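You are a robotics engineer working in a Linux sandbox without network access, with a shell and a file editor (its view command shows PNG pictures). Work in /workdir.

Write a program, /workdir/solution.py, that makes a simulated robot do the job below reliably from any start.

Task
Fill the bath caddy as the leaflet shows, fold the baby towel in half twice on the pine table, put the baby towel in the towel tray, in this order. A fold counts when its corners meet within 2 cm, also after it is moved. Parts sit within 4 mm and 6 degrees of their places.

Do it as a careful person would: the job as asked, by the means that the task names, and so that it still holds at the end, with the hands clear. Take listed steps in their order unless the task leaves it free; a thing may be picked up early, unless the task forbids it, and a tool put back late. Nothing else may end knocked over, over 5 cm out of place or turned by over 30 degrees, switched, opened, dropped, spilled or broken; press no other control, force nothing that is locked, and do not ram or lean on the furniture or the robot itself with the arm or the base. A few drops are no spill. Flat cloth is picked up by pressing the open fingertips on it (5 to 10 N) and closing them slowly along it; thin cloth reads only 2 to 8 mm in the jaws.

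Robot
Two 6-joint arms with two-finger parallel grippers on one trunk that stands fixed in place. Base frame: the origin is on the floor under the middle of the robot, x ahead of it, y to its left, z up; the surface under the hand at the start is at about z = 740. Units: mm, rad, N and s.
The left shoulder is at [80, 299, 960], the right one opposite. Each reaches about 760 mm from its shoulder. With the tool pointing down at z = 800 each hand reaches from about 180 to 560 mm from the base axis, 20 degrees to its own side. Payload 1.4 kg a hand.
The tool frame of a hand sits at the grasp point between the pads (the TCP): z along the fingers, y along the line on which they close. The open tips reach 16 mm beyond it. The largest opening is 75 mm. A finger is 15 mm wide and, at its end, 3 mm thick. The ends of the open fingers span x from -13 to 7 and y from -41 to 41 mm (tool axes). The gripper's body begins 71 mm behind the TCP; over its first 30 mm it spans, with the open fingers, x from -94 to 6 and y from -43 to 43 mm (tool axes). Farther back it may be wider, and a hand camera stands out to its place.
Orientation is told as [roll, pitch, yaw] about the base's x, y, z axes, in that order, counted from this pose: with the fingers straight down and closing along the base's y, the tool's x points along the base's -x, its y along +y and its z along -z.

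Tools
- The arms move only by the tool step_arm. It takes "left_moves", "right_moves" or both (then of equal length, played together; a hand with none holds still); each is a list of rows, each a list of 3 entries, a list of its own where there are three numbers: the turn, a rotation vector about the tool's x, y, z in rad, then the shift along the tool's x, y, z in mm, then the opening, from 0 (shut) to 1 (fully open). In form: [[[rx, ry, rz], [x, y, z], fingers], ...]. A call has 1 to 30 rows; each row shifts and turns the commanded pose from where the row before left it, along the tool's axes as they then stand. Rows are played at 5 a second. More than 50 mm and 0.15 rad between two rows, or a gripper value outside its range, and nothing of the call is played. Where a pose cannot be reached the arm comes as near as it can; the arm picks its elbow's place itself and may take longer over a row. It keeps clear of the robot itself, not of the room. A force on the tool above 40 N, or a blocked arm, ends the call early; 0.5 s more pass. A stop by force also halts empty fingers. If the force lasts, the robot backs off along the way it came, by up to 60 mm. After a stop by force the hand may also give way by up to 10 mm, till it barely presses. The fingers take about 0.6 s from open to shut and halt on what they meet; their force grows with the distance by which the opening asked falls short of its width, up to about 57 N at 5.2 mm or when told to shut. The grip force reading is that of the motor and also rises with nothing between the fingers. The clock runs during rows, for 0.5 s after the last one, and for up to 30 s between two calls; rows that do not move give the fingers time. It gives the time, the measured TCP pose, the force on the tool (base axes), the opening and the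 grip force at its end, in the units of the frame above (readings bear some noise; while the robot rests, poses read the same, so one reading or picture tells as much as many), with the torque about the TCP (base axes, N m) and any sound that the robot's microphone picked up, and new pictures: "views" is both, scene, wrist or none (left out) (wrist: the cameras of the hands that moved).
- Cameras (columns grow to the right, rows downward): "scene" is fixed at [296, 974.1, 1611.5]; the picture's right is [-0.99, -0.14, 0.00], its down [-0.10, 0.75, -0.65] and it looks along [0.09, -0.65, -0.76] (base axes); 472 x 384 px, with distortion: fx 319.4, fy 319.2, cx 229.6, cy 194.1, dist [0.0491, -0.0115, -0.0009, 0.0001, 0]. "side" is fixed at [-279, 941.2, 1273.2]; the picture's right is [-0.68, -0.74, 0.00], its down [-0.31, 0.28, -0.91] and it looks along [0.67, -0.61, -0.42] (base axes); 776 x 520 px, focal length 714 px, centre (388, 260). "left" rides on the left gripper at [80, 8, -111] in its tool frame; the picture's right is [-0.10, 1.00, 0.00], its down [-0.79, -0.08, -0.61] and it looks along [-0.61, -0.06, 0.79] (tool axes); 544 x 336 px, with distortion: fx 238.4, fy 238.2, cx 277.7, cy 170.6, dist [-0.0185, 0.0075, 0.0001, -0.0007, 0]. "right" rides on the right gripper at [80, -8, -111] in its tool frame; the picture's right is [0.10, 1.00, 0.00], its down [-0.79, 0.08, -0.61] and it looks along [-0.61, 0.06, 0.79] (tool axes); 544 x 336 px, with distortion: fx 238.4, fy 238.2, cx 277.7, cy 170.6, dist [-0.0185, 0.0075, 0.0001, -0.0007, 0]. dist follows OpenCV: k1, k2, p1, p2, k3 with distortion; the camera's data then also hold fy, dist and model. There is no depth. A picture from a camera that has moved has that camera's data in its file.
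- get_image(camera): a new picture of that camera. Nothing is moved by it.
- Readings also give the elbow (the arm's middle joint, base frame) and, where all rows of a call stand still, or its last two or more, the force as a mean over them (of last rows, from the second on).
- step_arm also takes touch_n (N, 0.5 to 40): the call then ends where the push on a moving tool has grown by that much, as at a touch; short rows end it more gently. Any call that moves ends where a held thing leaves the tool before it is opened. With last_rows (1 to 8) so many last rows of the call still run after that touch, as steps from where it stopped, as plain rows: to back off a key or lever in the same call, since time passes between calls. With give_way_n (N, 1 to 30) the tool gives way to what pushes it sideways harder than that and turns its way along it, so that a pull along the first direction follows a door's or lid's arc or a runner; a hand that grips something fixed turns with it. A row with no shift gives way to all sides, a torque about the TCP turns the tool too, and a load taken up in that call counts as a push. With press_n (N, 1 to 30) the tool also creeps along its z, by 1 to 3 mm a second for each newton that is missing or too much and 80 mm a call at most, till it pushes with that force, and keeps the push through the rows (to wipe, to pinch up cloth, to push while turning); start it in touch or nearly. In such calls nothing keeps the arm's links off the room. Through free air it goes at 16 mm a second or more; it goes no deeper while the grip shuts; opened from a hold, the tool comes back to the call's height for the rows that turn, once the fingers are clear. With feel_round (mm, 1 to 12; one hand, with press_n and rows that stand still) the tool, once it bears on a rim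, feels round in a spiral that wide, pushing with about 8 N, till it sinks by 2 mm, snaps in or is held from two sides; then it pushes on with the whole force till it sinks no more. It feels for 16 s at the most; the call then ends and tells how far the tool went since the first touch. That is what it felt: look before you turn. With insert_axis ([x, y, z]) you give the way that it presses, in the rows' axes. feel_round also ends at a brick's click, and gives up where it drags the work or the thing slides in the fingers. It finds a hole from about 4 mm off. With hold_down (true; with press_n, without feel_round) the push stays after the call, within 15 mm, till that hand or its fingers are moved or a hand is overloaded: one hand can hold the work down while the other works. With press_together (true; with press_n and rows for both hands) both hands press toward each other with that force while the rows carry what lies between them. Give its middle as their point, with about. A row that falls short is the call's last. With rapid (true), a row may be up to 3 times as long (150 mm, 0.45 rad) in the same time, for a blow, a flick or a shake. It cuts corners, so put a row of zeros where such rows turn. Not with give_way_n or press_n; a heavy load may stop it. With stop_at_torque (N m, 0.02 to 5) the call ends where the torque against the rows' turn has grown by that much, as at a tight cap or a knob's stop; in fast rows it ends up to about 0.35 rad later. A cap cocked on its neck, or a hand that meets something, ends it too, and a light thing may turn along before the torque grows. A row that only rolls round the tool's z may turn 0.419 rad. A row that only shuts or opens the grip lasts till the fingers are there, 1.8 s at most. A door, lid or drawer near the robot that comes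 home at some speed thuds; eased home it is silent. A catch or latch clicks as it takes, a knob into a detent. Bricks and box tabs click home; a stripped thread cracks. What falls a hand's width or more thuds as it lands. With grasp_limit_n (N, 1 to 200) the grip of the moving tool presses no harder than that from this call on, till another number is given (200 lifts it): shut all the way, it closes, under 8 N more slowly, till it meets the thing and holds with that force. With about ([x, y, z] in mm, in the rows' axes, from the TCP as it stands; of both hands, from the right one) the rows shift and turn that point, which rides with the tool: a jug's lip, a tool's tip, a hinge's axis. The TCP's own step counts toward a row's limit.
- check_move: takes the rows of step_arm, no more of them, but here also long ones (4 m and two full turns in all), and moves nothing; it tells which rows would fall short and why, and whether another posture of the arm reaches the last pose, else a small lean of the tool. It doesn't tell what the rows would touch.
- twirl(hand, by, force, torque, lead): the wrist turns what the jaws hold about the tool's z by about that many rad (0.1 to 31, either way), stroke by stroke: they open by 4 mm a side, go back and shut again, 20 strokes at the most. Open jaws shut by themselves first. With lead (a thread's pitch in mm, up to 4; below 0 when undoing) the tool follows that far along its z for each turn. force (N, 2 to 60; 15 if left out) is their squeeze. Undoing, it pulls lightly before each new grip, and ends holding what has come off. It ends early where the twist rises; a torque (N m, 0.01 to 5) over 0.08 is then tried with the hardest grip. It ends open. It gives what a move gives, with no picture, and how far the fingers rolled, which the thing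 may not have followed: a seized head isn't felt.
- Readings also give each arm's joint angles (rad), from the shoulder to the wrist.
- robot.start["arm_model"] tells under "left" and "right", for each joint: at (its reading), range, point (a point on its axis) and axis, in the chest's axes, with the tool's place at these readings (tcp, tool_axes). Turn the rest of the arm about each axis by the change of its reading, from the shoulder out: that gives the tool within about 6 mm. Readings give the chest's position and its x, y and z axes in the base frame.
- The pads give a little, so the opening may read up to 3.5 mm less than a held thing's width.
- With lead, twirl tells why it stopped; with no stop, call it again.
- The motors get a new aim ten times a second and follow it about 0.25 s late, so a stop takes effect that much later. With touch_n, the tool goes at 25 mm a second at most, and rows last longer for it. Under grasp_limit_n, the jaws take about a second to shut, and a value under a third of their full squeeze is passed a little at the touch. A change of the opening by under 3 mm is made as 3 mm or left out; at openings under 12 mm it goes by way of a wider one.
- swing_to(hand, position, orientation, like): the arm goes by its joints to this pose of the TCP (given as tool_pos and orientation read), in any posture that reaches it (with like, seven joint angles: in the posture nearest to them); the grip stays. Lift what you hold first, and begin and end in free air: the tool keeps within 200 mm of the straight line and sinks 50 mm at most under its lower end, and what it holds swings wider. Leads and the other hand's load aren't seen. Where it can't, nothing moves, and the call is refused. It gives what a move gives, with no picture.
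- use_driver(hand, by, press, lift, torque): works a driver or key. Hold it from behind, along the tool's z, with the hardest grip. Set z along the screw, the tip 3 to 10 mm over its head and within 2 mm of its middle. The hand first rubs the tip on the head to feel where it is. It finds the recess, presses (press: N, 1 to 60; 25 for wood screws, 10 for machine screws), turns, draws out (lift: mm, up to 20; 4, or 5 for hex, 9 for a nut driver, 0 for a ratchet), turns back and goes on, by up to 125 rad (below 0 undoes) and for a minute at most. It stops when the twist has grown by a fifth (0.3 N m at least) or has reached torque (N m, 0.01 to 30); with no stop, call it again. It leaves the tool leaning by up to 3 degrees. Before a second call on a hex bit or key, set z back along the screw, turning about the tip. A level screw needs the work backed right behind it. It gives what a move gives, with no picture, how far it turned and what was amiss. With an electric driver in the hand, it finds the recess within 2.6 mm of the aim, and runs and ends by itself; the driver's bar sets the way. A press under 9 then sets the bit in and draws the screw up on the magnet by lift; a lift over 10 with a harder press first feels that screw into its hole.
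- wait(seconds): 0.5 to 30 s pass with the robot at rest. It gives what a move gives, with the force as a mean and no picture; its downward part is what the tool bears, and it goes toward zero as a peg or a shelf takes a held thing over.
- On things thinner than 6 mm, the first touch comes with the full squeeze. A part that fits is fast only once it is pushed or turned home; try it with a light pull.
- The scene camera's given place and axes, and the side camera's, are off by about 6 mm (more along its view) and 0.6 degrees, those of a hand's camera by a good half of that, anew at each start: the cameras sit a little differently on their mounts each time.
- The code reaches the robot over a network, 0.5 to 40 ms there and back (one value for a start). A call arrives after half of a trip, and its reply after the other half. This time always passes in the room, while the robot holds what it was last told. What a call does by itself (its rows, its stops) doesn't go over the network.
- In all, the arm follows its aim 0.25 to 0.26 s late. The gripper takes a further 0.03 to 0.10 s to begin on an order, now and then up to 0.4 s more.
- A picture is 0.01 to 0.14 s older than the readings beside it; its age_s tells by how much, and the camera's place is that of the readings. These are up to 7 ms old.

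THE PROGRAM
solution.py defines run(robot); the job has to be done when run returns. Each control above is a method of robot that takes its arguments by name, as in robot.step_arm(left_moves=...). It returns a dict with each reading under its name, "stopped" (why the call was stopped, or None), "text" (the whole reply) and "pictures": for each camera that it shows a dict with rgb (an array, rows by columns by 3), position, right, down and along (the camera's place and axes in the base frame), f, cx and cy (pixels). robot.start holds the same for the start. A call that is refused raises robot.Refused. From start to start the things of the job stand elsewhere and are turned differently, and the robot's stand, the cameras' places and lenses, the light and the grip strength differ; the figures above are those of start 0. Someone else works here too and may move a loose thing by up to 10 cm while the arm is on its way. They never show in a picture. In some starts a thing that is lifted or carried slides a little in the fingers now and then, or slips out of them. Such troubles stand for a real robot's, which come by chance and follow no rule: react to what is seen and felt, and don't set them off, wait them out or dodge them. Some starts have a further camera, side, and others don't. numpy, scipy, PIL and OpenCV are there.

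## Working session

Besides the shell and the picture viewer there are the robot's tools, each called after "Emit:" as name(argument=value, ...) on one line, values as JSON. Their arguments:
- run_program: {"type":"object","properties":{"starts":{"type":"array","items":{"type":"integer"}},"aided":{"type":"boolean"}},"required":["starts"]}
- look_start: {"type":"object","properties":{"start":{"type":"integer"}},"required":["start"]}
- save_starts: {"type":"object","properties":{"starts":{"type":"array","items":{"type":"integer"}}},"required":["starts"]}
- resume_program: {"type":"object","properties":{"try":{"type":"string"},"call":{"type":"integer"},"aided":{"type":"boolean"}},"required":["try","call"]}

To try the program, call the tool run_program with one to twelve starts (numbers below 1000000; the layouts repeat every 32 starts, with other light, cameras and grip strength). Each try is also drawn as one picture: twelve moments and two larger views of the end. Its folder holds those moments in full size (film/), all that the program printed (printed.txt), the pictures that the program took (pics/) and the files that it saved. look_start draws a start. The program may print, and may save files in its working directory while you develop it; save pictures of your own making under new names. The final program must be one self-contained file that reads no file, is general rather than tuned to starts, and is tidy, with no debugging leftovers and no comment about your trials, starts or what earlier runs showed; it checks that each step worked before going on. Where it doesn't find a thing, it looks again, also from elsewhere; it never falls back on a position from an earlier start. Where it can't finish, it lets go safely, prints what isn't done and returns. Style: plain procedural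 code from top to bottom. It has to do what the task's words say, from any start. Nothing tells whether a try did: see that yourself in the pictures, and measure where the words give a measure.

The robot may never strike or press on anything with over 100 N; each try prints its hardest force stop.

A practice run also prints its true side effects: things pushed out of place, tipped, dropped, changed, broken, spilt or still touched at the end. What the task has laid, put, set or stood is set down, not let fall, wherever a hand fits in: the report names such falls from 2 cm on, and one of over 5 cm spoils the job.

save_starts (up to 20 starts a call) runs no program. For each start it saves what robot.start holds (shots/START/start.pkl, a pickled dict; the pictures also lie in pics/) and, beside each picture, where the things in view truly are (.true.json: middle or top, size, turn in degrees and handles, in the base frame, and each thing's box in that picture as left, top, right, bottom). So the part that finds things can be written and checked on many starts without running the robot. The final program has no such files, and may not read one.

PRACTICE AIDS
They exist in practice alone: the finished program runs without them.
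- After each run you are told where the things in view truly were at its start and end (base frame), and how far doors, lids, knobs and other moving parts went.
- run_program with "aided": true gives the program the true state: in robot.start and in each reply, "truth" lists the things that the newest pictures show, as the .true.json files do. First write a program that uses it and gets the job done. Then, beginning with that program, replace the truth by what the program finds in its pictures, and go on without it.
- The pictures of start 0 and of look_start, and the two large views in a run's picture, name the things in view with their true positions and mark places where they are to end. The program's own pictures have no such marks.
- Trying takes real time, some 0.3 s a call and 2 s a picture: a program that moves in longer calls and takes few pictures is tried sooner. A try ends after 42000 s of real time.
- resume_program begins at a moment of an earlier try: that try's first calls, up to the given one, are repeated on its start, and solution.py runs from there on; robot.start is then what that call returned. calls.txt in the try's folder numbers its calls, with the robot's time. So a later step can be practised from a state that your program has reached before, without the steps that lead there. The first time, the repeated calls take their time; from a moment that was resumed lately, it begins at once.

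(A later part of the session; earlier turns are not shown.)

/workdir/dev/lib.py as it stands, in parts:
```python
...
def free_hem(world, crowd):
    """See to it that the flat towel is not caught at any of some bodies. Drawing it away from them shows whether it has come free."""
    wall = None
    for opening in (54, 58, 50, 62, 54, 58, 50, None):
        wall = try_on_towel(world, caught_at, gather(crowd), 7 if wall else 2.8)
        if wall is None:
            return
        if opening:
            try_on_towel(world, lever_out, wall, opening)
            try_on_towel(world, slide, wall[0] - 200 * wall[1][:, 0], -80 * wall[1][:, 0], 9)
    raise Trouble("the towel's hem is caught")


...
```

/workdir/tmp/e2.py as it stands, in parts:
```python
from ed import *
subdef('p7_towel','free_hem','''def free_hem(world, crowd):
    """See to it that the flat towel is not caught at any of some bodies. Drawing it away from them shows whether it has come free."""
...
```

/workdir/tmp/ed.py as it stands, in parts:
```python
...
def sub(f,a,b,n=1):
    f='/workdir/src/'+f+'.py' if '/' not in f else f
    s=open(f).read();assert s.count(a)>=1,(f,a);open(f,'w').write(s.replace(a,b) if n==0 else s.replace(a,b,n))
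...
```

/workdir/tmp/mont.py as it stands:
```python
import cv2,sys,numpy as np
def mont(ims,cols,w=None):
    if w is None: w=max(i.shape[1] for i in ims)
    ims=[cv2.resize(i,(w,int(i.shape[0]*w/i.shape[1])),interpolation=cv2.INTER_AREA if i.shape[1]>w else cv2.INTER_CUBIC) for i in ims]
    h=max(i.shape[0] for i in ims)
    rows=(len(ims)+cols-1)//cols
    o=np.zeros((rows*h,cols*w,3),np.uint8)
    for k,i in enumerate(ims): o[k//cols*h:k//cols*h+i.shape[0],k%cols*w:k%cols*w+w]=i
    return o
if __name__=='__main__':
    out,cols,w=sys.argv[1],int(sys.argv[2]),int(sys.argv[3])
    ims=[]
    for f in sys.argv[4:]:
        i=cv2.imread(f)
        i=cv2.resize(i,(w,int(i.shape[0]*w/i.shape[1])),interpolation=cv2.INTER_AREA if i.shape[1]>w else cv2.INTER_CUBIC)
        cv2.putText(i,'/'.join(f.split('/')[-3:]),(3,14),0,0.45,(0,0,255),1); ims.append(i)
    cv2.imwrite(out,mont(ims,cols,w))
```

```bash
cd /workdir && for s in 97 161 193 225 165 197; do echo == $s; grep -E "CAUGHT|LEVER|TROUBLE|SNAP slid|REL" runs/131_start$s/log.txt | cut -c1-260; done; cd tmp; python3 ts.py 131
```

```text
== 97
CAUGHT 88 [479. 185.]
LEVER 88
TROUBLE 101 stopped in row 4 (left hand): the held thing left the tool; the commanded pose is now the measured one
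TROUBLE 114 the arms fell short of their goal
CAUGHT 135 [478.7 185. ]
LEVER 135
 LEVER [(3.5, array([ 0.3,  2. , -0.4]), 5.1, 0.31), (3.5, array([ 1.8, -5.2, -0.9]), 17.9, 0.78), (3.7, array([ 1.8, -9. ,  2.2]), 22.0, 1.86), (3.5, array([  4.8, -14.7,  12.7]), 21.8, 0.88)]
SNAP slid 163 [292 165 743 296 -94 743 634 -82 743 613 174 743] 752.0 0.99
CAUGHT 180 None
CAUGHT 203 None
REL fold1 [-7 12 11 17] z [11  8  3  3] max 20
REL fold2 [ -7  11  -8  19 -17   9] z [10 15 21  3] max 21
REL tray [-8  4 -9 11 -9 -5] z [14 20 26  7] max 16
REL jog [-7  0 -8  1 -6 -8] z [14 20 36  7] max 10
== 161
CAUGHT 112 [478.8 183.4]
LEVER 112
 LEVER [(4.8, array([-0.1, -0.1,  0.9]), 5.0, 0.26), (4.8, array([-0.9, -3. ,  1.4]), 20.5, 0.98), (4.9, array([-0.7, -4.7,  3.6]), 25.1, 2.37), (3.6, array([  3.4, -13.4,  15. ]), 23.0, 1.14)]
SNAP slid 140 [294 163 743 289 -95 743 628 -93 743 616 165 743] 747.0 0.99
CAUGHT 157 None
CAUGHT 180 None
REL fold1 [-21  15   8  17] z [12 15  3  3] max 26
REL fold2 [-18   6  -6   8 -20 -10] z [10  9 30  3] max 23
REL tray [-15  -2  -3   5   8 -23] z [13 11 24  7] max 31
REL jog [-16  -2  -3   1  10 -16] z [13 12 23  7] max 30
== 193
CAUGHT 112 [476.7 184.5]
LEVER 112
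TROUBLE 119 the cloth was not pinched up
TROUBLE 132 the arms fell short of their goal
CAUGHT 153 [477.  184.5]
LEVER 153
 LEVER [(7.0, array([ 0.4, -1.1,  1.4]), 7.5, 1.25), (6.4, array([  3.6, -17.9,  -4. ]), 16.1, 0.49), (6.2, array([  5.9, -25.3,  -0.1]), 18.9, 0.73), (6.2, array([  6.1, -30.3,  11.3]), 19.6, 1.05)]
SNAP slid 181 [295 164 743 300 -94 743 637 -70 743 599 185 743] 769.0 0.98
CAUGHT 198 None
CAUGHT 221 None
REL fold1 [-8 14 17 22] z [10  4  3  3] max 28
REL fold2 [ -8  14   0  -7  -9 -15] z [10 14 22  3] max 29
REL tray [ -9   7   2 -10   4 -31] z [15 18 25  7] max 40
REL jog [ -8   3   2  -6   6 -23] z [15 18 25  7] max 30
== 225
CAUGHT 88 [480.3 185.6]
LEVER 88
 LEVER [(3.0, array([-0. ,  2.5, -0.5]), 6.2, 0.3), (3.0, array([ 0.1, -6.4, -1.1]), 19.8, 0.79), (3.4, array([ 0.7, -8.9,  1.9]), 23.4, 1.88), (3.0, array([  5. , -13.4,  12. ]), 20.2, 0.9)]
SNAP slid 116 [289 167 743 289 -92 743 627 -84 743 608 174 743] 753.0 1.0
CAUGHT 133 None
CAUGHT 156 None
REL fold1 [-8 15  9 19] z [11  8  3  3] max 21
REL fold2 [-8 11  0  4 -7  0] z [10 15 21  3] max 14
REL tray [ -9   8   4  -4   3 -12] z [14 19 24  7] max 23
REL jog [-7  2  4  0  5 -8] z [14 18 24  7] max 16
== 165
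CAUGHT 88 [415.  195.3]
LEVER 88
 LEVER [(4.5, array([ 0.1, -0.3,  1.4]), 6.2, 0.25), (4.4, array([-0.4, -5.7,  1.2]), 18.8, 0.57), (5.0, array([-0.5, -9.2,  5.5]), 25.2, 1.73), (3.2, array([  1.5, -16.6,  15.9]), 21.2, 0.92)]
SNAP slid 116 [283 159 743 296 -99 743 633 -67 743 609 189 743] 750.0 1.0
CAUGHT 133 None
CAUGHT 156 None
REL fold1 [-10  13  13  20] z [10  7  3  3] max 24
REL fold2 [-10  12  -9   8 -18   3] z [ 9 15 22  3] max 18
REL tray [-11   9  -7   6  -7  -8] z [14 19 25  7] max 17
REL jog [-9  2 -7  3 -5 -8] z [14 20 26  7] max 11
== 197
CAUGHT 88 [412.5 195.3]
LEVER 88
TROUBLE 101 stopped in row 5 (left hand): the force on the tool passed its limit at 40 N (the readings are from after the stop); the commanded pose is now the measured one
SNAP slid 118 [297 192 743 297 -68 743 632 -56 743 619 199 743] 759.0 0.98
CAUGHT 135 None
CAUGHT 158 None
TROUBLE 204 the arms fell short of their goal
97 L(-7 12)R(11 17) | r3.9 (-7 11)(-8 19)(-17 9) =21 | r8.5 (-8 4)(-8 12)(-9 -4) =16 | j (-7 0)(-8 2)(-7 -8)z29 =10 TROUBLE 101 stopped in row 4 (left hand): the held thing left the tool TROUBLE 114 the arms fell short of their goal
161 L(-22 13)R(6 18) | r5.8 (-18 4)(-7 7)(-19 -12)z27 =23 | r8.5 (-15 -1)(-3 5)(6 -23) =31 | j (-16 -1)(-3 1)(9 -17) =30
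165 L(-9 14)R(14 19) | r4.5 (-9 13)(-9 9)(-18 4) =18 | r8.2 (-9 11)(-6 7)(-8 -7) =17 | j (-9 4)(-6 4)(-6 -7) =11
193 L(-8 14)R(17 22) | r4.8 (-8 14)(0 -7)(-9 -15) =29 | r8.4 (-9 8)(1 -10)(2 -31) =40 | j (-8 3)(2 -6)(5 -23) =30 TROUBLE 119 the cloth was not pinched up TROUBLE 132 the arms fell short of their goal
197  TROUBLE 101 stopped in row 5 (left hand): the force on the tool passed TROUBLE 204 the arms fell short of their goal
225 L(-8 15)R(9 19) | r6.1 (-8 11)(0 4)(-7 0) =14 | r8.0 (-8 9)(4 -4)(2 -12) =23 | j (-7 2)(4 0)(5 -8) =16
```

```bash
cd /workdir && grep -n -A14 "^TROUBLE 101" runs/131_start197/log.txt | cut -c1-250; ls runs/131_start197/pics | sed -n 20,60p | tr '\n' ' '; cat tmp/zs.py
```

```text
10:TROUBLE 101 stopped in row 5 (left hand): the force on the tool passed its limit at 40 N (the readings are from after the stop); the commanded pose is now the measured one
11-SNAP trouble 102 [308 227 743 293 -30 743 615 -40 743 620 201 743] 766.0 0.88
12- pre 103
13-SNAP after 107 [308 227 743 293 -30 743 615 -40 743 620 201 743] 771.0 0.88
14- pre 114
15-SNAP slid 118 [297 192 743 297 -68 743 632 -56 743 619 199 743] 759.0 0.98
16- BODIES [('bath caddy', [469.0, 326.0], -88.0), ('baby hairbrush', [235.0, 258.0], -96.0)]
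17- BOX 135 [460.2  63.4] 1.3 [337.7 264.2] 0
18- EDGE 135 [455.8 188.3] yaw 1.0 half 162.2 moved [ 7.3 -3.9] true [(0, -6, -159), (3, -8, 163)]
19-CAUGHT 135 None
20-SNAP flat 138 [297 192 743 297 -68 743 632 -56 743 619 199 743] 759.0 0.98
21-TRAY 142 [ 471.6 -261.8] yaw 9.9 (array([ 2.6, -4.8]), np.float64(-0.1))
22- BOX 158 [459.7  64.4] 1.6 [334.9 264.3] 0
23- EDGE 158 [455.4 188.8] yaw 1.1 half 161.9 moved [ 7.2 -3.7] true [(0, -6, -158), (3, -7, 164)]
24-CAUGHT 158 None
023_left.png 027_left.json 027_left.png 030_left.json 030_left.png 034_left.json 034_left.png 039_right.json 039_right.png 042_right.json 042_right.png 046_right.json 046_right.png 050_right.json 050_right.png 054_right.json 054_right.png 057_right.json 057_right.png 061_right.json 061_right.png 068_left.json 068_left.png 073_left.json 073_left.png 078_left.json 078_left.png 083_left.json 083_left.png 084_scene.json 084_scene.png 088_right.json 088_right.png 093_left.json 093_left.png 098_right.json 098_right.png 102_left.json 102_left.png 107_right.json 107_right.png # zs.py size x,y,z RUN:glob,glob : zoomed fixed-camera pictures
import sys,json,glob,cv2,numpy as np
from mont import mont
size=float(sys.argv[1]);pt=np.array(sys.argv[2].split(','),float);ims=[]
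for a in sys.argv[3:]:
    run,idx=a.split(':');d='/workdir/runs/'+run.replace('_','_start')
    for i in idx.split(','):
      for f in sorted(glob.glob(d+'/pics/%s*.png'%i)):
        j=json.load(open(f[:-4]+'.json'));im=cv2.imread(f)
        v=pt-j['position'];z=v@j['along'];m=(j['cx']+j['f']*(v@j['right'])/z,j['cy']+j['f']*(v@j['down'])/z);w=int(size*j['f']/z)
        o=cv2.resize(cv2.getRectSubPix(im,(w,w*3//4),m),(320,240),interpolation=cv2.INTER_CUBIC);cv2.putText(o,f.split('/')[-1][:-4],(4,14),0,.5,(0,0,255));ims.append(o)
cv2.imwrite('a.png',mont(ims,4))
```

```bash
cd /workdir && ls runs/131_start197/pics/*.png | sed 's/.*\///' | sed -n 28,70p | tr '\n' ' '; cat runs/131_start197/calls.txt | sed -n 125,165p | cut -c1-80 | grep -n "get_image"
```

```text
098_right.png 102_left.png 107_right.png 124_side.png 129_side.png 142_side.png 143_scene.png 147_left.png 152_right.png 156_left.png 160_right.png 164_side.png 168_right.png 172_left.png 177_right.png 181_left.png 186_right.png 190_left.png 194_right.png 199_left.png 203_right.png 211_left.png 213_right.png 218_side.png 220_side.png 222_side.png 224_left.png 226_right.png 228_side.png 230_left.png 232_right.png 237_side.png 242_side.png 246_left.png 251_right.png 255_left.png 259_right.png 3:127 211.3 s get_image
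7:131 216.7 s get_image
11:135 222.0 s get_image
14:138 227.2 s get_image
18:142 232.1 s get_image
22:146 237.5 s get_image
26:150 242.2 s get_image
30:154 247.6 s get_image
34:158 252.9 s get_image
38:162 258.5 s get_image
```

```bash
cd /workdir/runs/131_start197/pics && python3 -c "
import cv2,numpy as np
I=[cv2.imread(f+'.png') for f in ['147_left','152_right','156_left','160_right']]
cv2.imwrite('/workdir/tmp/a.png',np.vstack([np.hstack(I[:2]),np.hstack(I[2:])]))"
```

```text
(no output)
```

View /workdir/tmp/a.png

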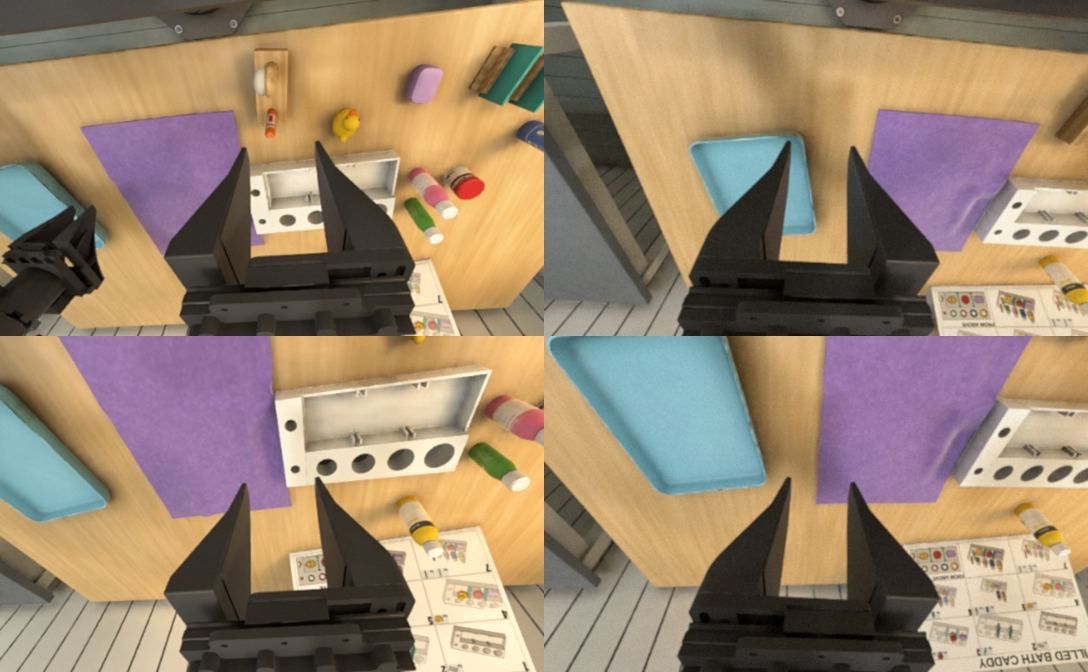

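```bash
cd /workdir && for s in 161 193; do grep -A40 "^SNAP flat" runs/131_start$s/log.txt | grep -E "BOX|EDGE|GRIP|CORNER|lane|SNAP|REL|STAGE" | cut -c1-200; ls runs/131_start$s/pics/*.png | sed 's/.*\///;s/.png//' | sed -n 42,80p | tr '\n' ' '; done
```

```text
SNAP flat 160 [294 163 743 289 -95 743 628 -93 743 616 165 743] 747.0 0.99
 BOX 180 [454.  31.] 0.0 [336. 266.] 0
 EDGE 180 [453.9 156.5] yaw 0.1 half 162.9 moved [ 5.5 -4.1] true [(0, -7, -160), (3, -8, 162)]
 BOX 196 [456.  32.] 0.0 [336. 264.] 0
STAGE 0 196
 EDGE 196 [291.1  29.9] yaw -0.6 half 128.1 moved [ 2.1 -1.3] true [(0, 1, 133), (1, -1, -125)]
 lane [273.3  30.1] [0. 0.]
 EDGE 206 [291.1  34.3] yaw -0.9 half 128.3 moved [-0.1  4.4] true [(0, 1, 129), (1, 0, -129)]
 CORNER 206 [ 1.  -2.5] [-0.1  1.2]
 CORNER 206 [-0.5  0.5] [0.4 0.2]
 GRIP 209 [2.4, 2.7] [0.2, 0.7] l s0.10  c7.3 [('l', array([-2.4,  0.3,  1.7]), array([10.1, 19.7])), ('r', array([-0.3, -2.8,  4.4]), array([ 8.6, 64.3]))]
SNAP grip 210 [ 302  164  749  307  -81  742  597 -110  743  617  149  743] 754.0 0.95
SNAP carry 212 [ 310  163  756  304  -92  754  597 -110  743  617  149  743] 765.0 0.93
SNAP carry 214 [ 217  159  901  211  -98  898  427 -129  743  453  128  743] 911.0 0.71
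 EDGE 218 [442.    2.5] yaw -5.0 half 128.1 moved [ 0.  25.8] true [(2, 3, 132), (3, 1, -126)]
SNAP carry 220 [ 371  149  825  344 -104  820  427 -129  743  452  128  743] 835.0 0.53
 CORNER 222 [-0.4 -4.5] [-1.   0.4]
 CORNER 224 [-0.5  0. ] [-3.  -2.1]
SNAP carry 226 [ 408  148  782  386 -107  774  427 -129  743  452  128  743] 791.0 0.53
SNAP fold1 230 [ 431  143  752  435 -112  755  427 -129  743  452  128  743] 760.0 0.53
REL fold1 [-21  15   8  17] z [12 15  3  3] max 26
 BOX 247 [356.    6.8] -3.1 [177.1 274.1] 1
STAGE 1 247
 EDGE 247 [ 349.6 -122.8] yaw -2.1 half 85.2 moved [ 7.5 -0.3] true [(1, 14, -85), (2, -3, -78)]
 EDGE 253 [ 348.  -123.3] yaw -3.4 half 85.1 moved [-0.5  1.5] true [(1, 16, -86), (2, -1, -79)]
 GRIP 256 [5.8] [0.0] r s0.24 d120 c0.0 [('r', array([-1.3, -0.5,  0.9]), array([ 1.4, 23.5]))]
SNAP grip 257 [ 431  129  752  423 -119  755  410 -130  751  453  119  743] 764.0 0.47
SNAP carry 259 [ 441   12  752  407 -150  873  392 -167  842  459    6  743] 873.0 0.32
 EDGE 261 [368.6  11.6] yaw -4.0 half 82.3 moved [17.5 14.1] true [(0, -5, 72), (3, -1, 91)]
SNAP carry 263 [441  12 752 428 -73 852 419 -82 840 459   6 743] 852.0 0.27
178_right 183_left 187_right 190_side 195_right 199_left 203_right 208_left 212_right 216_left 221_right 225_left 229_right 238_left 240_right 245_side 247_side 249_side 251_left 253_right 255_side 257_left 259_right 261_side 265_side 270_left 275_right 279_left 284_right 290_right 294_side 297_side 299_right 301_side 303_side 307_side 311_left 315_right 320_left SNAP flat 201 [295 164 743 300 -94 743 637 -70 743 599 185 743] 769.0 0.98
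 BOX 221 [455.8  41.2] 3.5 [336.2 268.8] 0
 EDGE 221 [448.9 161.2] yaw 2.7 half 157.9 moved [10.7 -6.6] true [(0, -10, -154), (3, -17, 151)]
 BOX 237 [457.6  39. ] 2.6 [335.5 267.7] 0
STAGE 0 237
 EDGE 237 [295.7  33.2] yaw 1.5 half 129.2 moved [4.  1.4] true [(0, 3, 131), (1, 1, -127)]
 lane [275.1  32.6] [0. 0.]
 EDGE 246 [297.9  31.9] yaw 1.6 half 126.6 moved [ 2.2 -1.3] true [(0, 1, 132), (1, -1, -126)]
 CORNER 246 [1.5 0. ] [-0.9  2.1]
 CORNER 246 [-1.6  2. ] [0.1 2.1]
 GRIP 249 [2.4, 2.0] [-0.15, 0.2] l s0.10  c0.0 [('l', array([-2.2, -0.4, -0. ]), array([ 10.3, -14.7])), ('r', array([-2.1, -0.7,  2.6]), array([ 9.2, 20.1]))]
SNAP grip 250 [304 154 743 306 -79 754 622 -80 743 608 178 743] 755.0 0.96
SNAP carry 252 [308 160 756 312 -81 768 622 -80 743 608 178 743] 768.0 0.94
SNAP carry 254 [216 159 903 219 -82 911 461 -80 743 451 176 743] 912.0 0.75
 EDGE 258 [455.5  45.7] yaw 2.1 half 122.9 moved [-11.7  -8.4] true [(2, 0, 126), (3, 0, -130)]
SNAP carry 260 [383 183 825 392 -57 832 453 -82 743 454 176 743] 834.0 0.52
 CORNER 262 [3.9 3.1] [-0.6 -2.8]
 CORNER 264 [-5.3  2.1] [-2.   0.1]
SNAP carry 266 [427 187 779 433 -53 789 453 -82 743 454 176 743] 789.0 0.51
SNAP fold1 270 [446 190 750 470 -60 744 453 -82 743 454 176 743] 760.0 0.53
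REL fold1 [-8 14 17 22] z [10  4  3  3] max 28
 BOX 287 [374.1  52.2] 4.2 [174.5 271. ] 1
STAGE 1 287
 EDGE 287 [386.5 -77.7] yaw 4.0 half 83.3 moved [ 5.3 -2.2] true [(1, 12, -85), (2, -9, -66)]
 EDGE 293 [379.1 -83.2] yaw -1.3 half 83.2 moved [-4.9  7.7] true [(1, 25, -90), (2, 3, -74)]
 GRIP 296 [4.8] [-0.05] r s0.40 d150 c0.3 [('r', array([-3.8,  1.1,  2. ]), array([ 5.9, 38.8]))]
SNAP grip 297 [446 190 750 469 -59 743 445 -79 743 454 176 743] 767.0 0.5
SNAP carry 299 [447  56 750 421 -41 805 451 -99 847 455  42 743] 858.0 0.36
 EDGE 301 [362.9  45.3] yaw 3.8 half 83.1 moved [ -1.8 -15. ] true [(0, -5, 85), (3, 10, 92)]
SNAP carry 303 [447  56 750 445  25 773 440  13 786 455  42 743] 848.0 0.31
173_right 178_left 182_right 200_side 201_scene 213_side 214_scene 218_left 222_right 226_left 231_right 234_side 238_right 242_left 247_right 251_left 255_right 259_left 264_right 268_left 272_right 280_left 282_right 286_side 288_side 290_side 292_left 294_right 296_side 298_left 301_right 303_side 307_side 311_left 317_right 321_left 325_right 331_right 336_side 
```

```bash
cd /workdir/tmp && python3 - <<'E'
from ed import *
sub('p7_towel','7 if wall else 2.8','13 if wall else 2.8')
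sub('p7_towel','-80 * wall[1][:, 0], 9)','-88 * wall[1][:, 0], 9)')
E
cd ..; cat src/p6_caddy.py
```

```text
# --------------------------------------------------------- filling the caddy

OVER_ALL = TABLE + 145
SURVEY = [((260, 330, 990), 0, -0.1), ((270, 620, 990), 0.5, 0.1), ((430, 600, 1000), 0.4, 0.4), ((430, 330, 1000), 0, 0.15)]
FURTHER = [((400, 120, 990), -0.2, 0.2), ((230, 170, 1000), -0.3, -0.05), ((330, 480, 990), 1.3, 0.1), ((370, 740, 990), 0.9, 0.65),
           ((540, 450, 990), 0.2, 0.45), ((450, 380, 960), -1.0, 0.1)]


def carried_spheres(arm, thing=None, held=None):
    spheres = hand_spheres(max(arm.grip * 75, arm.width))
    if thing:
        points = placed(thing.points[::len(thing.points) // 70 + 1], held)
        spheres = np.vstack([spheres, np.c_[points, np.ones(len(points))]])
    return spheres


def travel(arm, world, pose, thing=None, held=None):
    """Go over to above a tool pose. Gives the postures that lead down to it."""
    goal = motors_for(arm, *pose)
    if slack(goal) < 0:
        raise Trouble("a pose is out of reach")
    up, over, down = route(arm, obstacles(world, [thing]), carried_spheres(arm, thing, held), goal, TABLE + 60 if thing else OVER_ALL)
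    follow((arm, up + over), rest=2, learn=0.15)
    return down


def levelled(pose):
    return pose[0], rot_z(yaw_of(pose[1]))


def note_pose(world, thing, pose):
    thing.pose = pose
    world.stood.append(pose[0])
    if thing.stand and is_upright(pose) and not in_caddy(world, pose[0]):
        world.stands[thing.name] = (levelled(pose), [thing.stand])


def refit(views, world, thing):
    """Fit a resting thing anew: as it was, where its colours are, and turned. Gives the share of its
    outline that the pictures bear out; inf if too little of it is in sight."""
    p, R = thing.pose
    if is_upright(thing.pose):
        p, R = levelled((np.r_[p[:2], TABLE + (FLOOR if in_caddy(world, p) else thing.foot)], R))
    screens = obstacles(world, [thing])
    fit = fit_resting(views, thing, (p, R), 10, screens, 2)
    spots = np.r_[fit.pose[0][:2], p[2]] + grid(np.zeros(3), 27, 27, 3) @ rot_z(yaw_of(fit.pose[1])).T
    scores, guesses = probe_scores(views, colour_probes(thing), spots, fit.pose[1]), []
    if scores.max() > scores[len(scores) // 2] + 0.04:
        guesses.append((spots[scores.argmax()], R))
    if thing.alike < YAWS and not thing.socket and fit.share < 0.8 and fit.count >= 25:
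        guesses += [(spots[scores.argmax()], rot_z(k * np.pi / 4) @ R) for k in range(1, 8 // thing.alike)]
    other = max((fit_resting(views, thing, guess, 10, screens, 2) for guess in guesses), key=lambda other: other.support, default=fit)
    fit = other if other.share > fit.share + 0.05 and other.support > fit.support + 3 else fit
    if fit.count >= 25 and fit.share > 0.45 and np.linalg.norm(fit.pose[0] - p) < 42:
        note_pose(world, thing, fit.pose)
    return fit.share if fit.count >= 45 or fit.share > 0.45 else np.inf


def see_caddy(view, world, caddy, spread, screens):
    """The caddy's pose as this picture shows it, from a guess; the world's caddy follows it."""
    for doubt in (spread, 8):
        fit, share, count, _ = fit_caddy(view, caddy, [doubt, doubt, doubt / 2 + 1, 8, 8, 4 * doubt], (2 * doubt + 3, 6, 4, 2, 2), screens)
        if share > 0.55 and count > 30 or share > 0.8 and count > 13:
            move_caddy(world, fit)
            return fit
    if share < 0.35 and in_sight(view, project(view, placed(CADDY_EDGES[0], caddy))).sum() > 170:
        raise Trouble("the caddy is not where it was")
    return caddy


def move_caddy(world, pose):
    level = np.r_[pose[0][:2], TABLE], rot_z(yaw_of(pose[1]))
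    for thing in world.things:
        if is_near_place(world, thing):
            thing.pose = compose(level, compose(invert(world.caddy), thing.pose))
    world.caddy = level


def contents(world, held=(), moved=(np.zeros(3), np.eye(3))):
    """The solids of the things, with those in the caddy moved by a pose."""
    found = [*held] + [(compose(moved, thing.pose) if thing.placed else thing.pose, thing.solids) for thing in world.things if thing.pose is not None]
    return gather(found) if found else None


def locate_caddy(views, world):
    """Find the caddy anew if it has been moved."""
    def best_fit(poses):
        screens = [contents(world, [], compose(pose, invert(world.caddy))) for pose in poses]
        return max((fit_caddy(view, pose, [8, 8, 4, 8, 8, 50], (16, 10, 6, 4, 2, 2), screen) for view in views for pose, screen in zip(poses, screens)),
                   key=lambda fit: fit[1] * fit[2])

    fit = best_fit([world.caddy])
    if fit[1] < 0.55 or fit[2] < 70:
        top = [[x, y, 40] for x in range(-128, 129, 16) for y in (13, 67)] + [[x, y, 40] for x in (103, 129) for y in range(-66, 10, 12)]
        wood = [[x, y, 0] for x in range(-128, 129, 16) for y in (-85, 85)] + [[x, y, 0] for x in (-147, 147) for y in range(-64, 65, 16)]
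        probes, spots = [(np.array(top, float), "white"), (np.array(wood, float), "pine")], grid(world.caddy[0], 132, 132, 6)
        scores = [(probe_scores(views, probes, spots, turn), turn) for turn in (world.caddy[1] @ rot_z(yaw) for yaw in np.radians(np.arange(-45, 46, 3)))]
        fit = best_fit([(spots[score.argmax()], turn) for score, turn in sorted(scores, key=lambda item: -item[0].max())[:5]])
    if fit[1] > 0.55 and fit[2] > 70:
        move_caddy(world, fit[0])


def locate(views, world, tipped):
    """Find in the pictures whichever things are not where they were known to be."""
    locate_caddy(views, world)
    for thing in world.things:
        if thing.pose is not None and not thing.placed and refit(views, world, thing) < 0.3:
            thing.pose = None
    for thing in sorted((thing for thing in world.things if thing.pose is None), key=lambda thing: (thing.foot, -thing.solids[0][6])):
        beside = [p + 55 * rot_z(turn)[:, 0] for (p, _), _ in world.stands.values() for turn in np.arange(8) * np.pi / 4]
        fits = [search_thing(views, thing, np.eye(3), bodies(world), beside if thing.stand else [])]
        fits += [search_thing(views, thing, tip, bodies(world), []) for tip in thing.fallen if tipped]
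        if any(fits):
            note_pose(world, thing, max(filter(None, fits), key=lambda fit: fit.support).pose)


def survey(arm, world):
    """Look over the table, and from further places while a thing is missing."""
    views, world.doubted = [], False
    for places in (SURVEY, FURTHER):
        for point, yaw, lean in places:
            follow((arm, travel(arm, world, lifted(arm, (point, tool_axes(yaw, lean)), 0))), rest=2, learn=0.15)
            views.append(look(arm))
        if world.leaflet is None:
            world.leaflet = find_leaflet(views)[0]
        locate(views, world, places is FURTHER)
        if all(thing.pose is not None for thing in world.things):
            return


def as_planned(arm, world, thing, planned):
    """Look, and tell whether the thing and its neighbours are where the plan took them to be.
    What is in the caddy is half hidden, and goes by where the caddy is seen."""
    view = look(arm)
    if is_near_place(world, thing):
        see_caddy(view, world, world.caddy, 4, contents(world))
    for other in [other for other in world.things if other.pose is not None and not is_near_place(world, other)]:
        near = other.alarms < 2 and np.linalg.norm(other.pose[0] - planned[0]) < 220
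        if (near or other is thing) and refit([view], world, other) < (0.25 if other is thing else 0.1):
            other.pose, other.alarms, world.doubted = None, other.alarms + 1, True
            return False
    return np.linalg.norm(thing.pose[0] - planned[0]) < 28


def back_out(arm, distance=APPROACH):
    p, R = tool_pose(arm)
    follow((arm, line(arm, (p, R), (p - distance * R[:, 2], R), 18)), learn=0.15)


def holds(arm):
    return arm.grip == 0 and arm.width > 0.4


def pick_up(arm, world, thing, grasp):
    """Grip a thing. Gives its pose in the tool's frame, or None if things were not as planned."""
    planned, opening = thing.pose, min(grasp.width + 2 * grip_gap(world, thing), 75)
    arm.grip = opening / 75
    p, R = compose(planned, grasp.tool)
    down = travel(arm, world, (p - APPROACH * R[:, 2], R))
    if len(down) > 1 and not as_planned(arm, world, thing, planned):
        return None
    follow((arm, down), rest=2)
    for back in (30, 0):
        if not as_planned(arm, world, thing, planned):
            back_out(arm, APPROACH - 30 if back == 0 else 1)
            return None
        p, R = compose(thing.pose, grasp.tool)
        move(arm, p - back * R[:, 2], R, -14 * R[:, 2], within=3.0 if back else 1.8, step=15)
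    set_fingers(arm, 0, grasp_limit_n=thing.squeeze)
    if not holds(arm) or not -7 < arm.width - grasp.width < 5:
        set_fingers(arm, max(opening, min(arm.width + 6, 75)))
        back_out(arm)
        return None
    return see_gripped(look(arm), world, thing, grasp)


def jaws_frame(view, grasp):
    """The point between the jaws at which a thing is held, with y along the closing line and z upward."""
    return placed(placed(grasp.point, invert(grasp.tool)), view.tool), axes_about(view.tool[1][:, 1], UP)


def hand_freedom(view, pose, grasp, shifts, turns):
    """How a held thing's pose may be wrong: across the jaws, between them and away from the camera,
    and turned about the gripped point sideways, about the closing line and about the upright."""
    point, axes = jaws_frame(view, grasp)
    return np.hstack([freedom(pose, shifts, [], (point, axes_about(axes[:, 1], pose[0] - view.p))), freedom(pose, [], turns, (point, axes))])


def see_gripped(view, world, thing, grasp):
    """The pose in the tool's frame of a thing that the jaws have just shut on."""
    closing = view.tool[1][:, 1]
    pose = thing.pose[0] - closing * ((placed(grasp.point, thing.pose) - view.tool[0]) @ closing), thing.pose[1]
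    ways = hand_freedom(view, pose, grasp, [1.5, 0.8, 0.5], thing.sway)
    fit, share, _ = fit_outline([view], thing.parts, pose, ways, obstacles(world, [thing]), (8, 5, 3, 2, 2), sheen=0.5)
    return compose(invert(view.tool), fit if share > 0.4 else pose)


def axes_about(y, z):
    """Axes with this y, and their z as near as can be to the given one."""
    x = unit(np.cross(y, z))
    return np.column_stack([x, y, np.cross(x, y)])


def see_in_hand(view, world, thing, grasp, gripped):
    """The held thing's pose in the tool's frame, from a picture, and whether it has slid since it was gripped.
    Its distance from the camera shows least well, and is changed only by a slide."""
    (p, R), screens, slides = compose(view.tool, gripped), obstacles(world, [thing]), []
    ways = hand_freedom(view, (p, R), grasp, [1.0, 0.8, 1.0], np.multiply(thing.sway, (1, 1.5, 0.4)))
    firm, share, _ = fit_outline([view], thing.parts, (p, R), ways, screens, (5, 3, 2, 2), sheen=0.5)
    for drop in range(-10, 31 if share < 0.78 else -10, 10):
        ways = freedom((p - drop * UP, R), [1.0, 0.8, 6], np.maximum(thing.sway, (0, 70, 0)), jaws_frame(view, grasp))
        fit = fit_outline([view], thing.parts, (p - drop * UP, R), ways, screens, (12, 8, 5, 3, 2, 2), sheen=0.5)
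        slides.append((fit[1] * min(fit[2] / 30, 1) - 0.002 * abs(drop), fit[0]))
    worth, slid = max(slides, key=lambda slide: slide[0], default=(0, None))
    if worth > max(share + 0.11, 0.45):
        return compose(invert(view.tool), slid), True
    return compose(invert(view.tool), firm) if share > 0.35 else gripped, False


def likeliest_error(ray, misses, rim):
    """The error of a held thing's measured foot that is most worth allowing for, when the foot met the rim
    at these measured offsets from its place. It is largest along the camera's ray."""
    draws = np.random.default_rng(0).standard_t(4, (1200, 4))
    errors = 0.8 * draws[:, :3] + 2.5 * draws[:, 3:] * ray
    weights = np.ones(len(errors))
    for offset in misses:
        weights *= 1 - 0.85 * ramp(-np.linalg.norm((offset + errors)[:, :2], axis=1), -1.6, 1.8)
    if misses:
        weights *= 0.02 + np.exp(-((np.clip(np.median(misses, 0)[2] - rim + 0.7, -6, 6) + errors[:, 2]) / 3) ** 2)
    near = np.exp(-((errors[:, None, :2] - errors[:, :2]) ** 2).sum(2) / 3) * weights
    best = near.sum(1).argmax()
    return np.r_[errors[best, :2], np.average(errors[:, 2], weights=near[best])] if misses else np.zeros(3)


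def let_go(arm, world, thing, grasp):
    """Open as far as the neighbours allow, and back out."""
    solids = obstacles(world, [thing])
    gap = next((gap for gap in (8, 6, 4, 3) if clearance(arm_spheres(arm, arm.q, hand_spheres(grasp.width + 2 * gap)), solids) > 2), RELEASE_GAP)
    set_fingers(arm, min(grasp.width + 2 * gap, 75), rows=2)
    back_out(arm)


def put_down(arm, world, thing, plan, hold):
    """Carry the held thing to the plan's goal and set it down there. Where it meets a rim it is lifted,
    and tried where the touches so far leave the most hope. What has no hole to guide it is measured before it is let go."""
    inside, caddy, error, misses = compose(invert(world.caddy), plan.goal), world.caddy, np.zeros(3), []
    tight = thing.socket and (plan.final or thing.stand is not None and is_upright(plan.goal))
    rim = thing.rim if plan.final else thing.stand[6] if tight else 0
    hover = max(rim, 34) + 5 if tight else 50 + FLOOR - placed(thing.points, inside)[:, 2].min() if plan.final else 10

    def tool_at(height):
        p, R = compose(caddy, inside) if plan.final else plan.goal
        return compose((p + height * UP - error, R), invert(hold.seen))

    def measure(spread):
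        nonlocal caddy
        view = look(arm)
        if not holds(arm):
            raise Trouble("it slipped out of the fingers")
        hold.seen, slid = see_in_hand(view, world, thing, plan.grasp, hold.gripped)
        if slid:
            hold.gripped = hold.seen
            misses.clear()
        if plan.final:
            caddy = see_caddy(view, world, caddy, spread, contents(world, [(compose(view.tool, hold.seen), thing.solids)]))
        return unit(compose(view.tool, hold.seen)[0] - view.p)

    measure(3)
    down = travel(arm, world, tool_at(56), thing, hold.seen)
    if len(down) > 1:
        measure(5)
    follow((arm, down), rest=2)
    ray = measure(4)
    for attempt in range(14 if tight else 6):
        error = likeliest_error(ray, misses, rim)
        for again in range(3):
            move(arm, *tool_at(hover), 12 * UP, within=1.0 if tight else 1.6, step=15, about=hold.seen[0])
            if tight and attempt == again == 0:
                measure(2)
            if np.linalg.norm(miss(arm, *tool_at(hover), hold.seen[0])[:2]) < (1.1 if tight else 2):
                break
        offset = hover * UP + sink(arm, *tool_at(hover), hold.seen[0], hover + (1 if thing.socket else 3))
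        if tight and 8 <= offset[2] < rim - 5:
            offset += sink(arm, *tool_pose(arm), hold.seen[0], offset[2] - 2)
        landed = there = offset[2] < 8 or tight and sum(way[2] < rim - 9 for way in [offset, *misses]) > 1 and offset[2] < rim - 9
        if landed and plan.final and not tight:
            error, misses[:] = np.zeros(3), []
            measure(2)
            there = np.linalg.norm(miss(arm, *tool_at(0), hold.seen[0])[:2]) < 2.2 + 0.25 * attempt
        if there:
            thing.pose = compose(tool_pose(arm), hold.seen)
            return let_go(arm, world, thing, plan.grasp)
        follow((arm, line(arm, tool_pose(arm), tool_at(hover + 6), 9, hold.seen[0])), learn=0)
        if not landed:
            misses.append(offset - error)
            ray = measure(2)
    raise Trouble("it did not go into its place")


def look_at_caddy(arm, world, postures):
    """Pictures from some postures (None: from here), with their poses set right by what they show of the caddy."""
    views, fits = [], []
    for q in postures:
        if q is not None:
            follow((arm, travel(arm, world, forward(arm, q + arm.offsets))), rest=2)
        views.append(look(arm))
        fits.append(see_caddy(views[-1], world, world.caddy, 4, contents(world)))
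    for view, fit in zip(views, fits):
        view.p, view.R = compose(compose(world.caddy, invert(fit)), (view.p, view.R))
    return views


def sits_right(views, world, thing, leeway):
    """Measure a thing at its place in the caddy, and tell whether it sits within a share of what is allowed;
    None if too little of it is in sight."""
    place = place_of(world.caddy, thing)
    start = place[0], rot_z(yaw_of(thing.pose[1]))
    middle = (thing.points.max(0) + thing.points.min(0)) / 2 * UP
    tilt = 80 if thing.socket and len(views) > 1 else 25
    ways = freedom(start, [3, 3, 1.2] if thing.socket else [5, 5, 1.2], [tilt, tilt, 100], (place[0] + 20 * UP, np.eye(3)))
    pose, share, count = fit_outline(views, thing.parts, start, ways, obstacles(world, [thing]))
    if count < 25:
        return None
    thing.pose = pose if share > 0.33 else None
    off = 0 if thing.socket else np.linalg.norm((placed(middle, pose) - place[0])[:2])
    lean = 1.15 * np.linalg.norm(pose[1][:2, 2]) if thing.name == "thermometer" and len(views) > 1 else 0
    return share > 0.33 and max(off / 4, np.degrees(max(abs(turn_off(thing, pose, place)), lean)) / 6) < leeway


def overlooks(arm, world, thing):
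    """Postures, one from each side, in which the hand's camera has the steepest and freest view of a thing's place."""
    place, solids, best = place_of(world.caddy, thing), obstacles(world, [thing]), {}
    points = placed(thing.points[::len(thing.points) // 40 + 1], place)
    for yaw, lean, aside in product(np.arange(-1.8, 1.9, 0.4), np.arange(0, 1, 0.1), (-0.6, -0.3, 0, 0.3, 0.6)):
        R = rot_z(heading(arm, place[0])) @ rot_y(-lean) @ tool_axes(yaw)
        ray = R @ unit(np.array([-0.25, aside, 0.95]))
        eye = points.mean(0) - 290 * ray
        p = eye - R @ arm.mount[0]
        q = motors_for(arm, p, R)
        if slack(q) > 0.05 and elbow_bend(arm, q) > 0.8 and p[2] > OVER_ALL + 20:
            best[yaw > 0] = min(best.get(yaw > 0, (9, q)), (ray[2] + screened(eye, points, solids).mean(), q), key=lambda item: item[0])
    return [q for _, q in best.values()]


def is_in_place(arm, world, thing, leeway):
    """Check a thing that has just been put in; one that no hole guides, from above."""
    postures = [] if thing.socket else overlooks(arm, world, thing)
    return sits_right(look_at_caddy(arm, world, postures or [None]), world, thing, leeway) in (True, None)


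def lift(arm, height):
    p, R = tool_pose(arm)
    follow((arm, line(arm, (p, R), (p + height * UP, R), 12)))


def set_right(arm, world, thing, plan, held):
    """Bring the held thing, a little lifted, to its place close by, or give it the plan's direction where it stands."""
    start, (p, R) = tool_pose(arm), compose(tool_pose(arm), held)
    if plan.final:
        place = place_of(world.caddy, thing)
        goal = np.r_[place[0][:2], p[2]], rot_z(yaw_of(R) - turn_off(thing, (p, R), place))
    else:
        goal = p, plan.goal[1]
    p, R = compose(goal, invert(held))
    stops = [start, (start[0] + 8 * UP, start[1]), (p + 8 * UP, R)] + [(p, R)] * thing.socket
    follow((arm, [q for a, b in zip(stops, stops[1:]) for q in line(arm, a, b, 15, held[0])]), learn=0)
    aim = p + 7 * UP
    for attempt in range(0 if thing.socket else 3):
        move(arm, aim, R, 12 * UP, within=1.2, step=15, about=held[0])
        error = (aim + sink(arm, aim, R, held[0], 7) - p) * [1, 1, 0]
        if np.linalg.norm(error) < 1.3:
            break
        aim = aim - 0.7 * error
    thing.pose = compose(tool_pose(arm), held)
    let_go(arm, world, thing, plan.grasp)


def transfer(arm, world, thing, plan):
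    """Carry out one plan; a thing that can't be set down there is put back. Tells whether it could be gripped."""
    near = np.linalg.norm((plan.goal[0] - thing.pose[0])[:2]) < (8 if thing.socket else 15) and is_upright(thing.pose)
    held = pick_up(arm, world, thing, plan.grasp)
    if held is None:
        return False
    if near:
        set_right(arm, world, thing, plan, held)
        return True
    hold, back = Record(gripped=held, seen=held), Record(grasp=plan.grasp, goal=levelled(compose(tool_pose(arm), held)), final=False)
    was_upright, thing.pose, thing.placed = is_upright(thing.pose), None, False
    try:
        lift(arm, 45)
        put_down(arm, world, thing, plan, hold)
    except Trouble:
        if holds(arm) and was_upright:
            put_down(arm, world, thing, back, hold)
        raise
    return True


def recover(arm, world):
    """Lower whatever is still held till it rests, let go and get clear."""
    p, R = tool_pose(arm)
    try:
        if holds(arm):
            sink(arm, p, R, np.zeros(3), min(p[2] - TABLE - 15, 90))
    except Trouble as trouble:
        print("While letting go: %s" % trouble)
    try:
        set_fingers(arm, min(arm.width + 6, 75), rows=2)
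        back_out(arm, 40)
    except Trouble as trouble:
        print("While getting clear: %s" % trouble)
    world.doubted = True


def fill_in(arm, world, thing):
    """Bring one thing to its place in the caddy. One that is nearly there and can't be set better is left as it lies."""
    for attempt in range(8):
        if thing.pose is None or world.doubted:
            survey(arm, world)
        if thing.pose is None:
            raise Trouble("the " + thing.name + " was not found")
        moved, plan = next_move(arm, world, thing)
        if np.isinf(plan.cost):
            break
        try:
            if transfer(arm, world, moved, plan) and plan.final:
                thing.placed = is_in_place(arm, world, thing, min(0.68 + 0.04 * attempt, 0.85))
        except Trouble as trouble:
            print("While moving the %s: %s" % (moved.name, trouble))
            moved.spurned.append(plan.grasp.key)
            recover(arm, world)
        if thing.placed:
            return
    if not is_near_place(world, thing):
        raise Trouble("the " + thing.name + " could not be brought to its place")
    thing.placed = thing.askew = True


def fill_caddy(arm, world):
    """Put all things into the caddy, look it over, and set right what doesn't sit right."""
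    for attempt in range(4):
        for thing in world.things:
            if not thing.placed:
                fill_in(arm, world, thing)
        views = look_at_caddy(arm, world, calibration_postures(arm, world.caddy, 4))
        for thing in world.things:
            right = sits_right(views, world, thing, 0.92) in (True, None)
            thing.askew = not right and is_near_place(world, thing) and (thing.askew or attempt == 3)
            thing.placed = right or thing.askew
        if all(thing.placed for thing in world.things):
            return
    raise Trouble("not all things are in the caddy")
```

```bash
cd /workdir && grep -v "^ *SNAP" runs/130_start114/log.txt | grep -n -i -A40 "hairbrush" | head -70 | cut -c1-230; cat runs/130_start114/printed.txt | cut -c1-300
```

```text
193:== hairbrush mark 589
194:PLAN 589 hairbrush final c10 (0, 18) l-0.3 [205.  304.5 745. ]
195:  refit 593 hairbrush 0.62 s0.62 n58 e2,-10,-2 y-180 t0/0
196:  refit 596 hairbrush 0.65 s0.18 n45 e2,-10,-5 y174 t0/0
197- picked 600 True w 17.4 ['s0.08 n52'] [ 0.  -0.4  0. ]
198-  hand 603 ['s0.15 n77', 's0.14 n60'] e2,4,-6 y-179 t1/7 d [0. 0. 0.] [0. 0. 0.] w 17.4
199-  caddy cs0.00 n0 (array([0., 0., 0.]), array([0., 0., 0.]))
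200-  hand 607 ['s0.18 n63', 's0.17 n66'] e1,-4,-7 y-179 t0/6 d [0. 0. 0.] [0. 0. 0.] w 17.4
201-  caddy cs0.87 n104 (array([-0.1,  1. ,  0.1]), array([-2.4, -3.4, -0.6]))
202-  hand 610 ['s0.18 n67', 's0.15 n58'] e2,-4,-6 y-179 t0/6 d [0. 0. 0.] [0. 0. 0.] w 17.4
203-  caddy cs0.89 n85 (array([ 0.3, -0.1,  0.3]), array([-1.1,  3.2, -3. ]))
204-  hand 616 ['s0.10 n53', 's0.16 n57'] e1,-3,-6 y-179 t0/6 d [0. 0. 0.] [0. 0. 0.] w 17.4
205-  caddy cs0.88 n78 (array([ 0.1,  0.6, -0.5]), array([-2.9,  1.6,  1.6]))
206-  SINK 621 h 27.2 miss [ 0.1 -0.1 -0.1] at [-1.3 -0.7] end [-1.3 -0.8]
207-  SINK 624 h 24.0 miss [0. 0. 0.] at [0.4 0.1] end [0.8 0.3]
208-  hand 627 ['s0.14 n58', 's0.15 n58'] e1,-3,-7 y-180 t0/6 d [0. 0. 0.] [0. 0. 0.] w 17.4
209-  caddy cs0.88 n81 (array([-1.2,  0.9, -0.6]), array([-0.5,  1.3, -0.9]))
210-  AIM [-0.3  0.5  3.6] 1
211-  SINK 633 h 31.3 miss [ 0.1  0.4 -1. ] at [ 0.4 -0.8] end [ 0.4 -0.5]
212-  hand 636 ['s0.19 n45', 's0.18 n58'] e1,-4,-6 y-180 t0/6 d [0. 0. 0.] [0. 0. 0.] w 17.4
213-  caddy cs0.89 n79 (array([ 0.5, -2.4, -0. ]), array([ 3.4,  4. , -5. ]))
214-  AIM [-0.1 -0.3  2.8] 2
215-  SINK 645 h 30.7 miss [ 0.4  0.9 -0.9] at [ 1.1 -0.5] end [ 1.1 -0.4]
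216-  hand 648 ['s0.17 n45', 's0.16 n57'] e1,-2,-6 y-179 t0/7 d [0. 0. 0.] [0. 0. 0.] w 17.4
217-  caddy cs0.92 n83 (array([-0.6,  1.8,  0.7]), array([-0.7, -1.2,  3.8]))
218-  AIM [ 0.6 -0.2  3. ] 3
219-  SINK 655 h 30.3 miss [-0.4 -0.3 -1.4] at [ 0.8 -0. ] end [ 0.9 -0.1]
220-  hand 658 ['s0.20 n45', 's0.15 n59'] e1,-2,-7 y180 t0/6 d [0. 0. 0.] [0. 0. 0.] w 17.4
221-  caddy cs0.87 n80 (array([-0. ,  1.1, -0.1]), array([-1. ,  0.1,  2.5]))
222-  AIM [1.2 2.  5. ] 4
223-  SINK 665 h 32.1 miss [ 0.4  0.3 -1.1] at [ 0.1 -0.4] end [-0.  -0.7]
224-  hand 668 ['s0.17 n43', 's0.13 n54'] e1,-2,-7 y-180 t1/7 d [0. 0. 0.] [0. 0. 0.] w 17.4
225-  caddy cs0.90 n81 (array([ 0. , -0.5, -0.5]), array([ 0.5,  1.2, -2.8]))
226-  AIM [ 1.1 -0.5  2.8] 5
227-  SINK 676 h 31.0 miss [ 0.8 -0.3 -0.9] at [1.  0.3] end [1.2 0.5]
228-  hand 679 ['s0.14 n57', 's0.19 n59'] e1,-4,-6 y-180 t0/6 d [0. 0. 0.] [0. 0. 0.] w 17.4
229-  caddy cs0.89 n85 (array([ 0.4, -1.7,  0.9]), array([ 0. , -1.2, -3.9]))
230-  AIM [2.  0.9 4.6] 6
231-  SINK 685 h 31.2 miss [ 0.5  0.6 -0.4] at [-0.1 -0.5] end [ 0.5 -0.5]
232-  hand 688 ['s0.16 n47', 's0.19 n57'] e0,-2,-7 y-179 t1/7 d [0. 0. 0.] [0. 0. 0.] w 17.4
233-  caddy cs0.93 n83 (array([-0.9,  1.3, -0.5]), array([-1.9,  2.1,  5.4]))
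234-  AIM [-2.2  1.4  4.2] 7
235-  move 692 [-0.4  1.7 -1.5]
236-  SINK 697 h 31.3 miss [ 0.5  0.4 -0.3] at [0.6 0.1] end [ 0.6 -0.1]
--
297:RECOVER 897 hairbrush it did not go into its place [226.6 310.2 909.1] [([208.0, 297.0, 805.0], 0, -76.0)]
298-REGAIN 910 left None [  8.  -55.6  64.2 -42.3  16.3  -8.4]
299:  refit 917 hairbrush 0.23 s0.11 n53 e0,9,1 y180 t0/0
300-survey 942 [('hairb', 'None'), ('therm', 'e-0,4,1 t1/9')] [700. 440. 740.]
301-OVER 946
While moving the hairbrush: it did not go into its place
Stopped, because the hairbrush was not found. Not done: the hairbrush is not in its place in the caddy; the thermometer is not in its place in the caddy; the towel is not folded twice; the towel is not in the tray.
```

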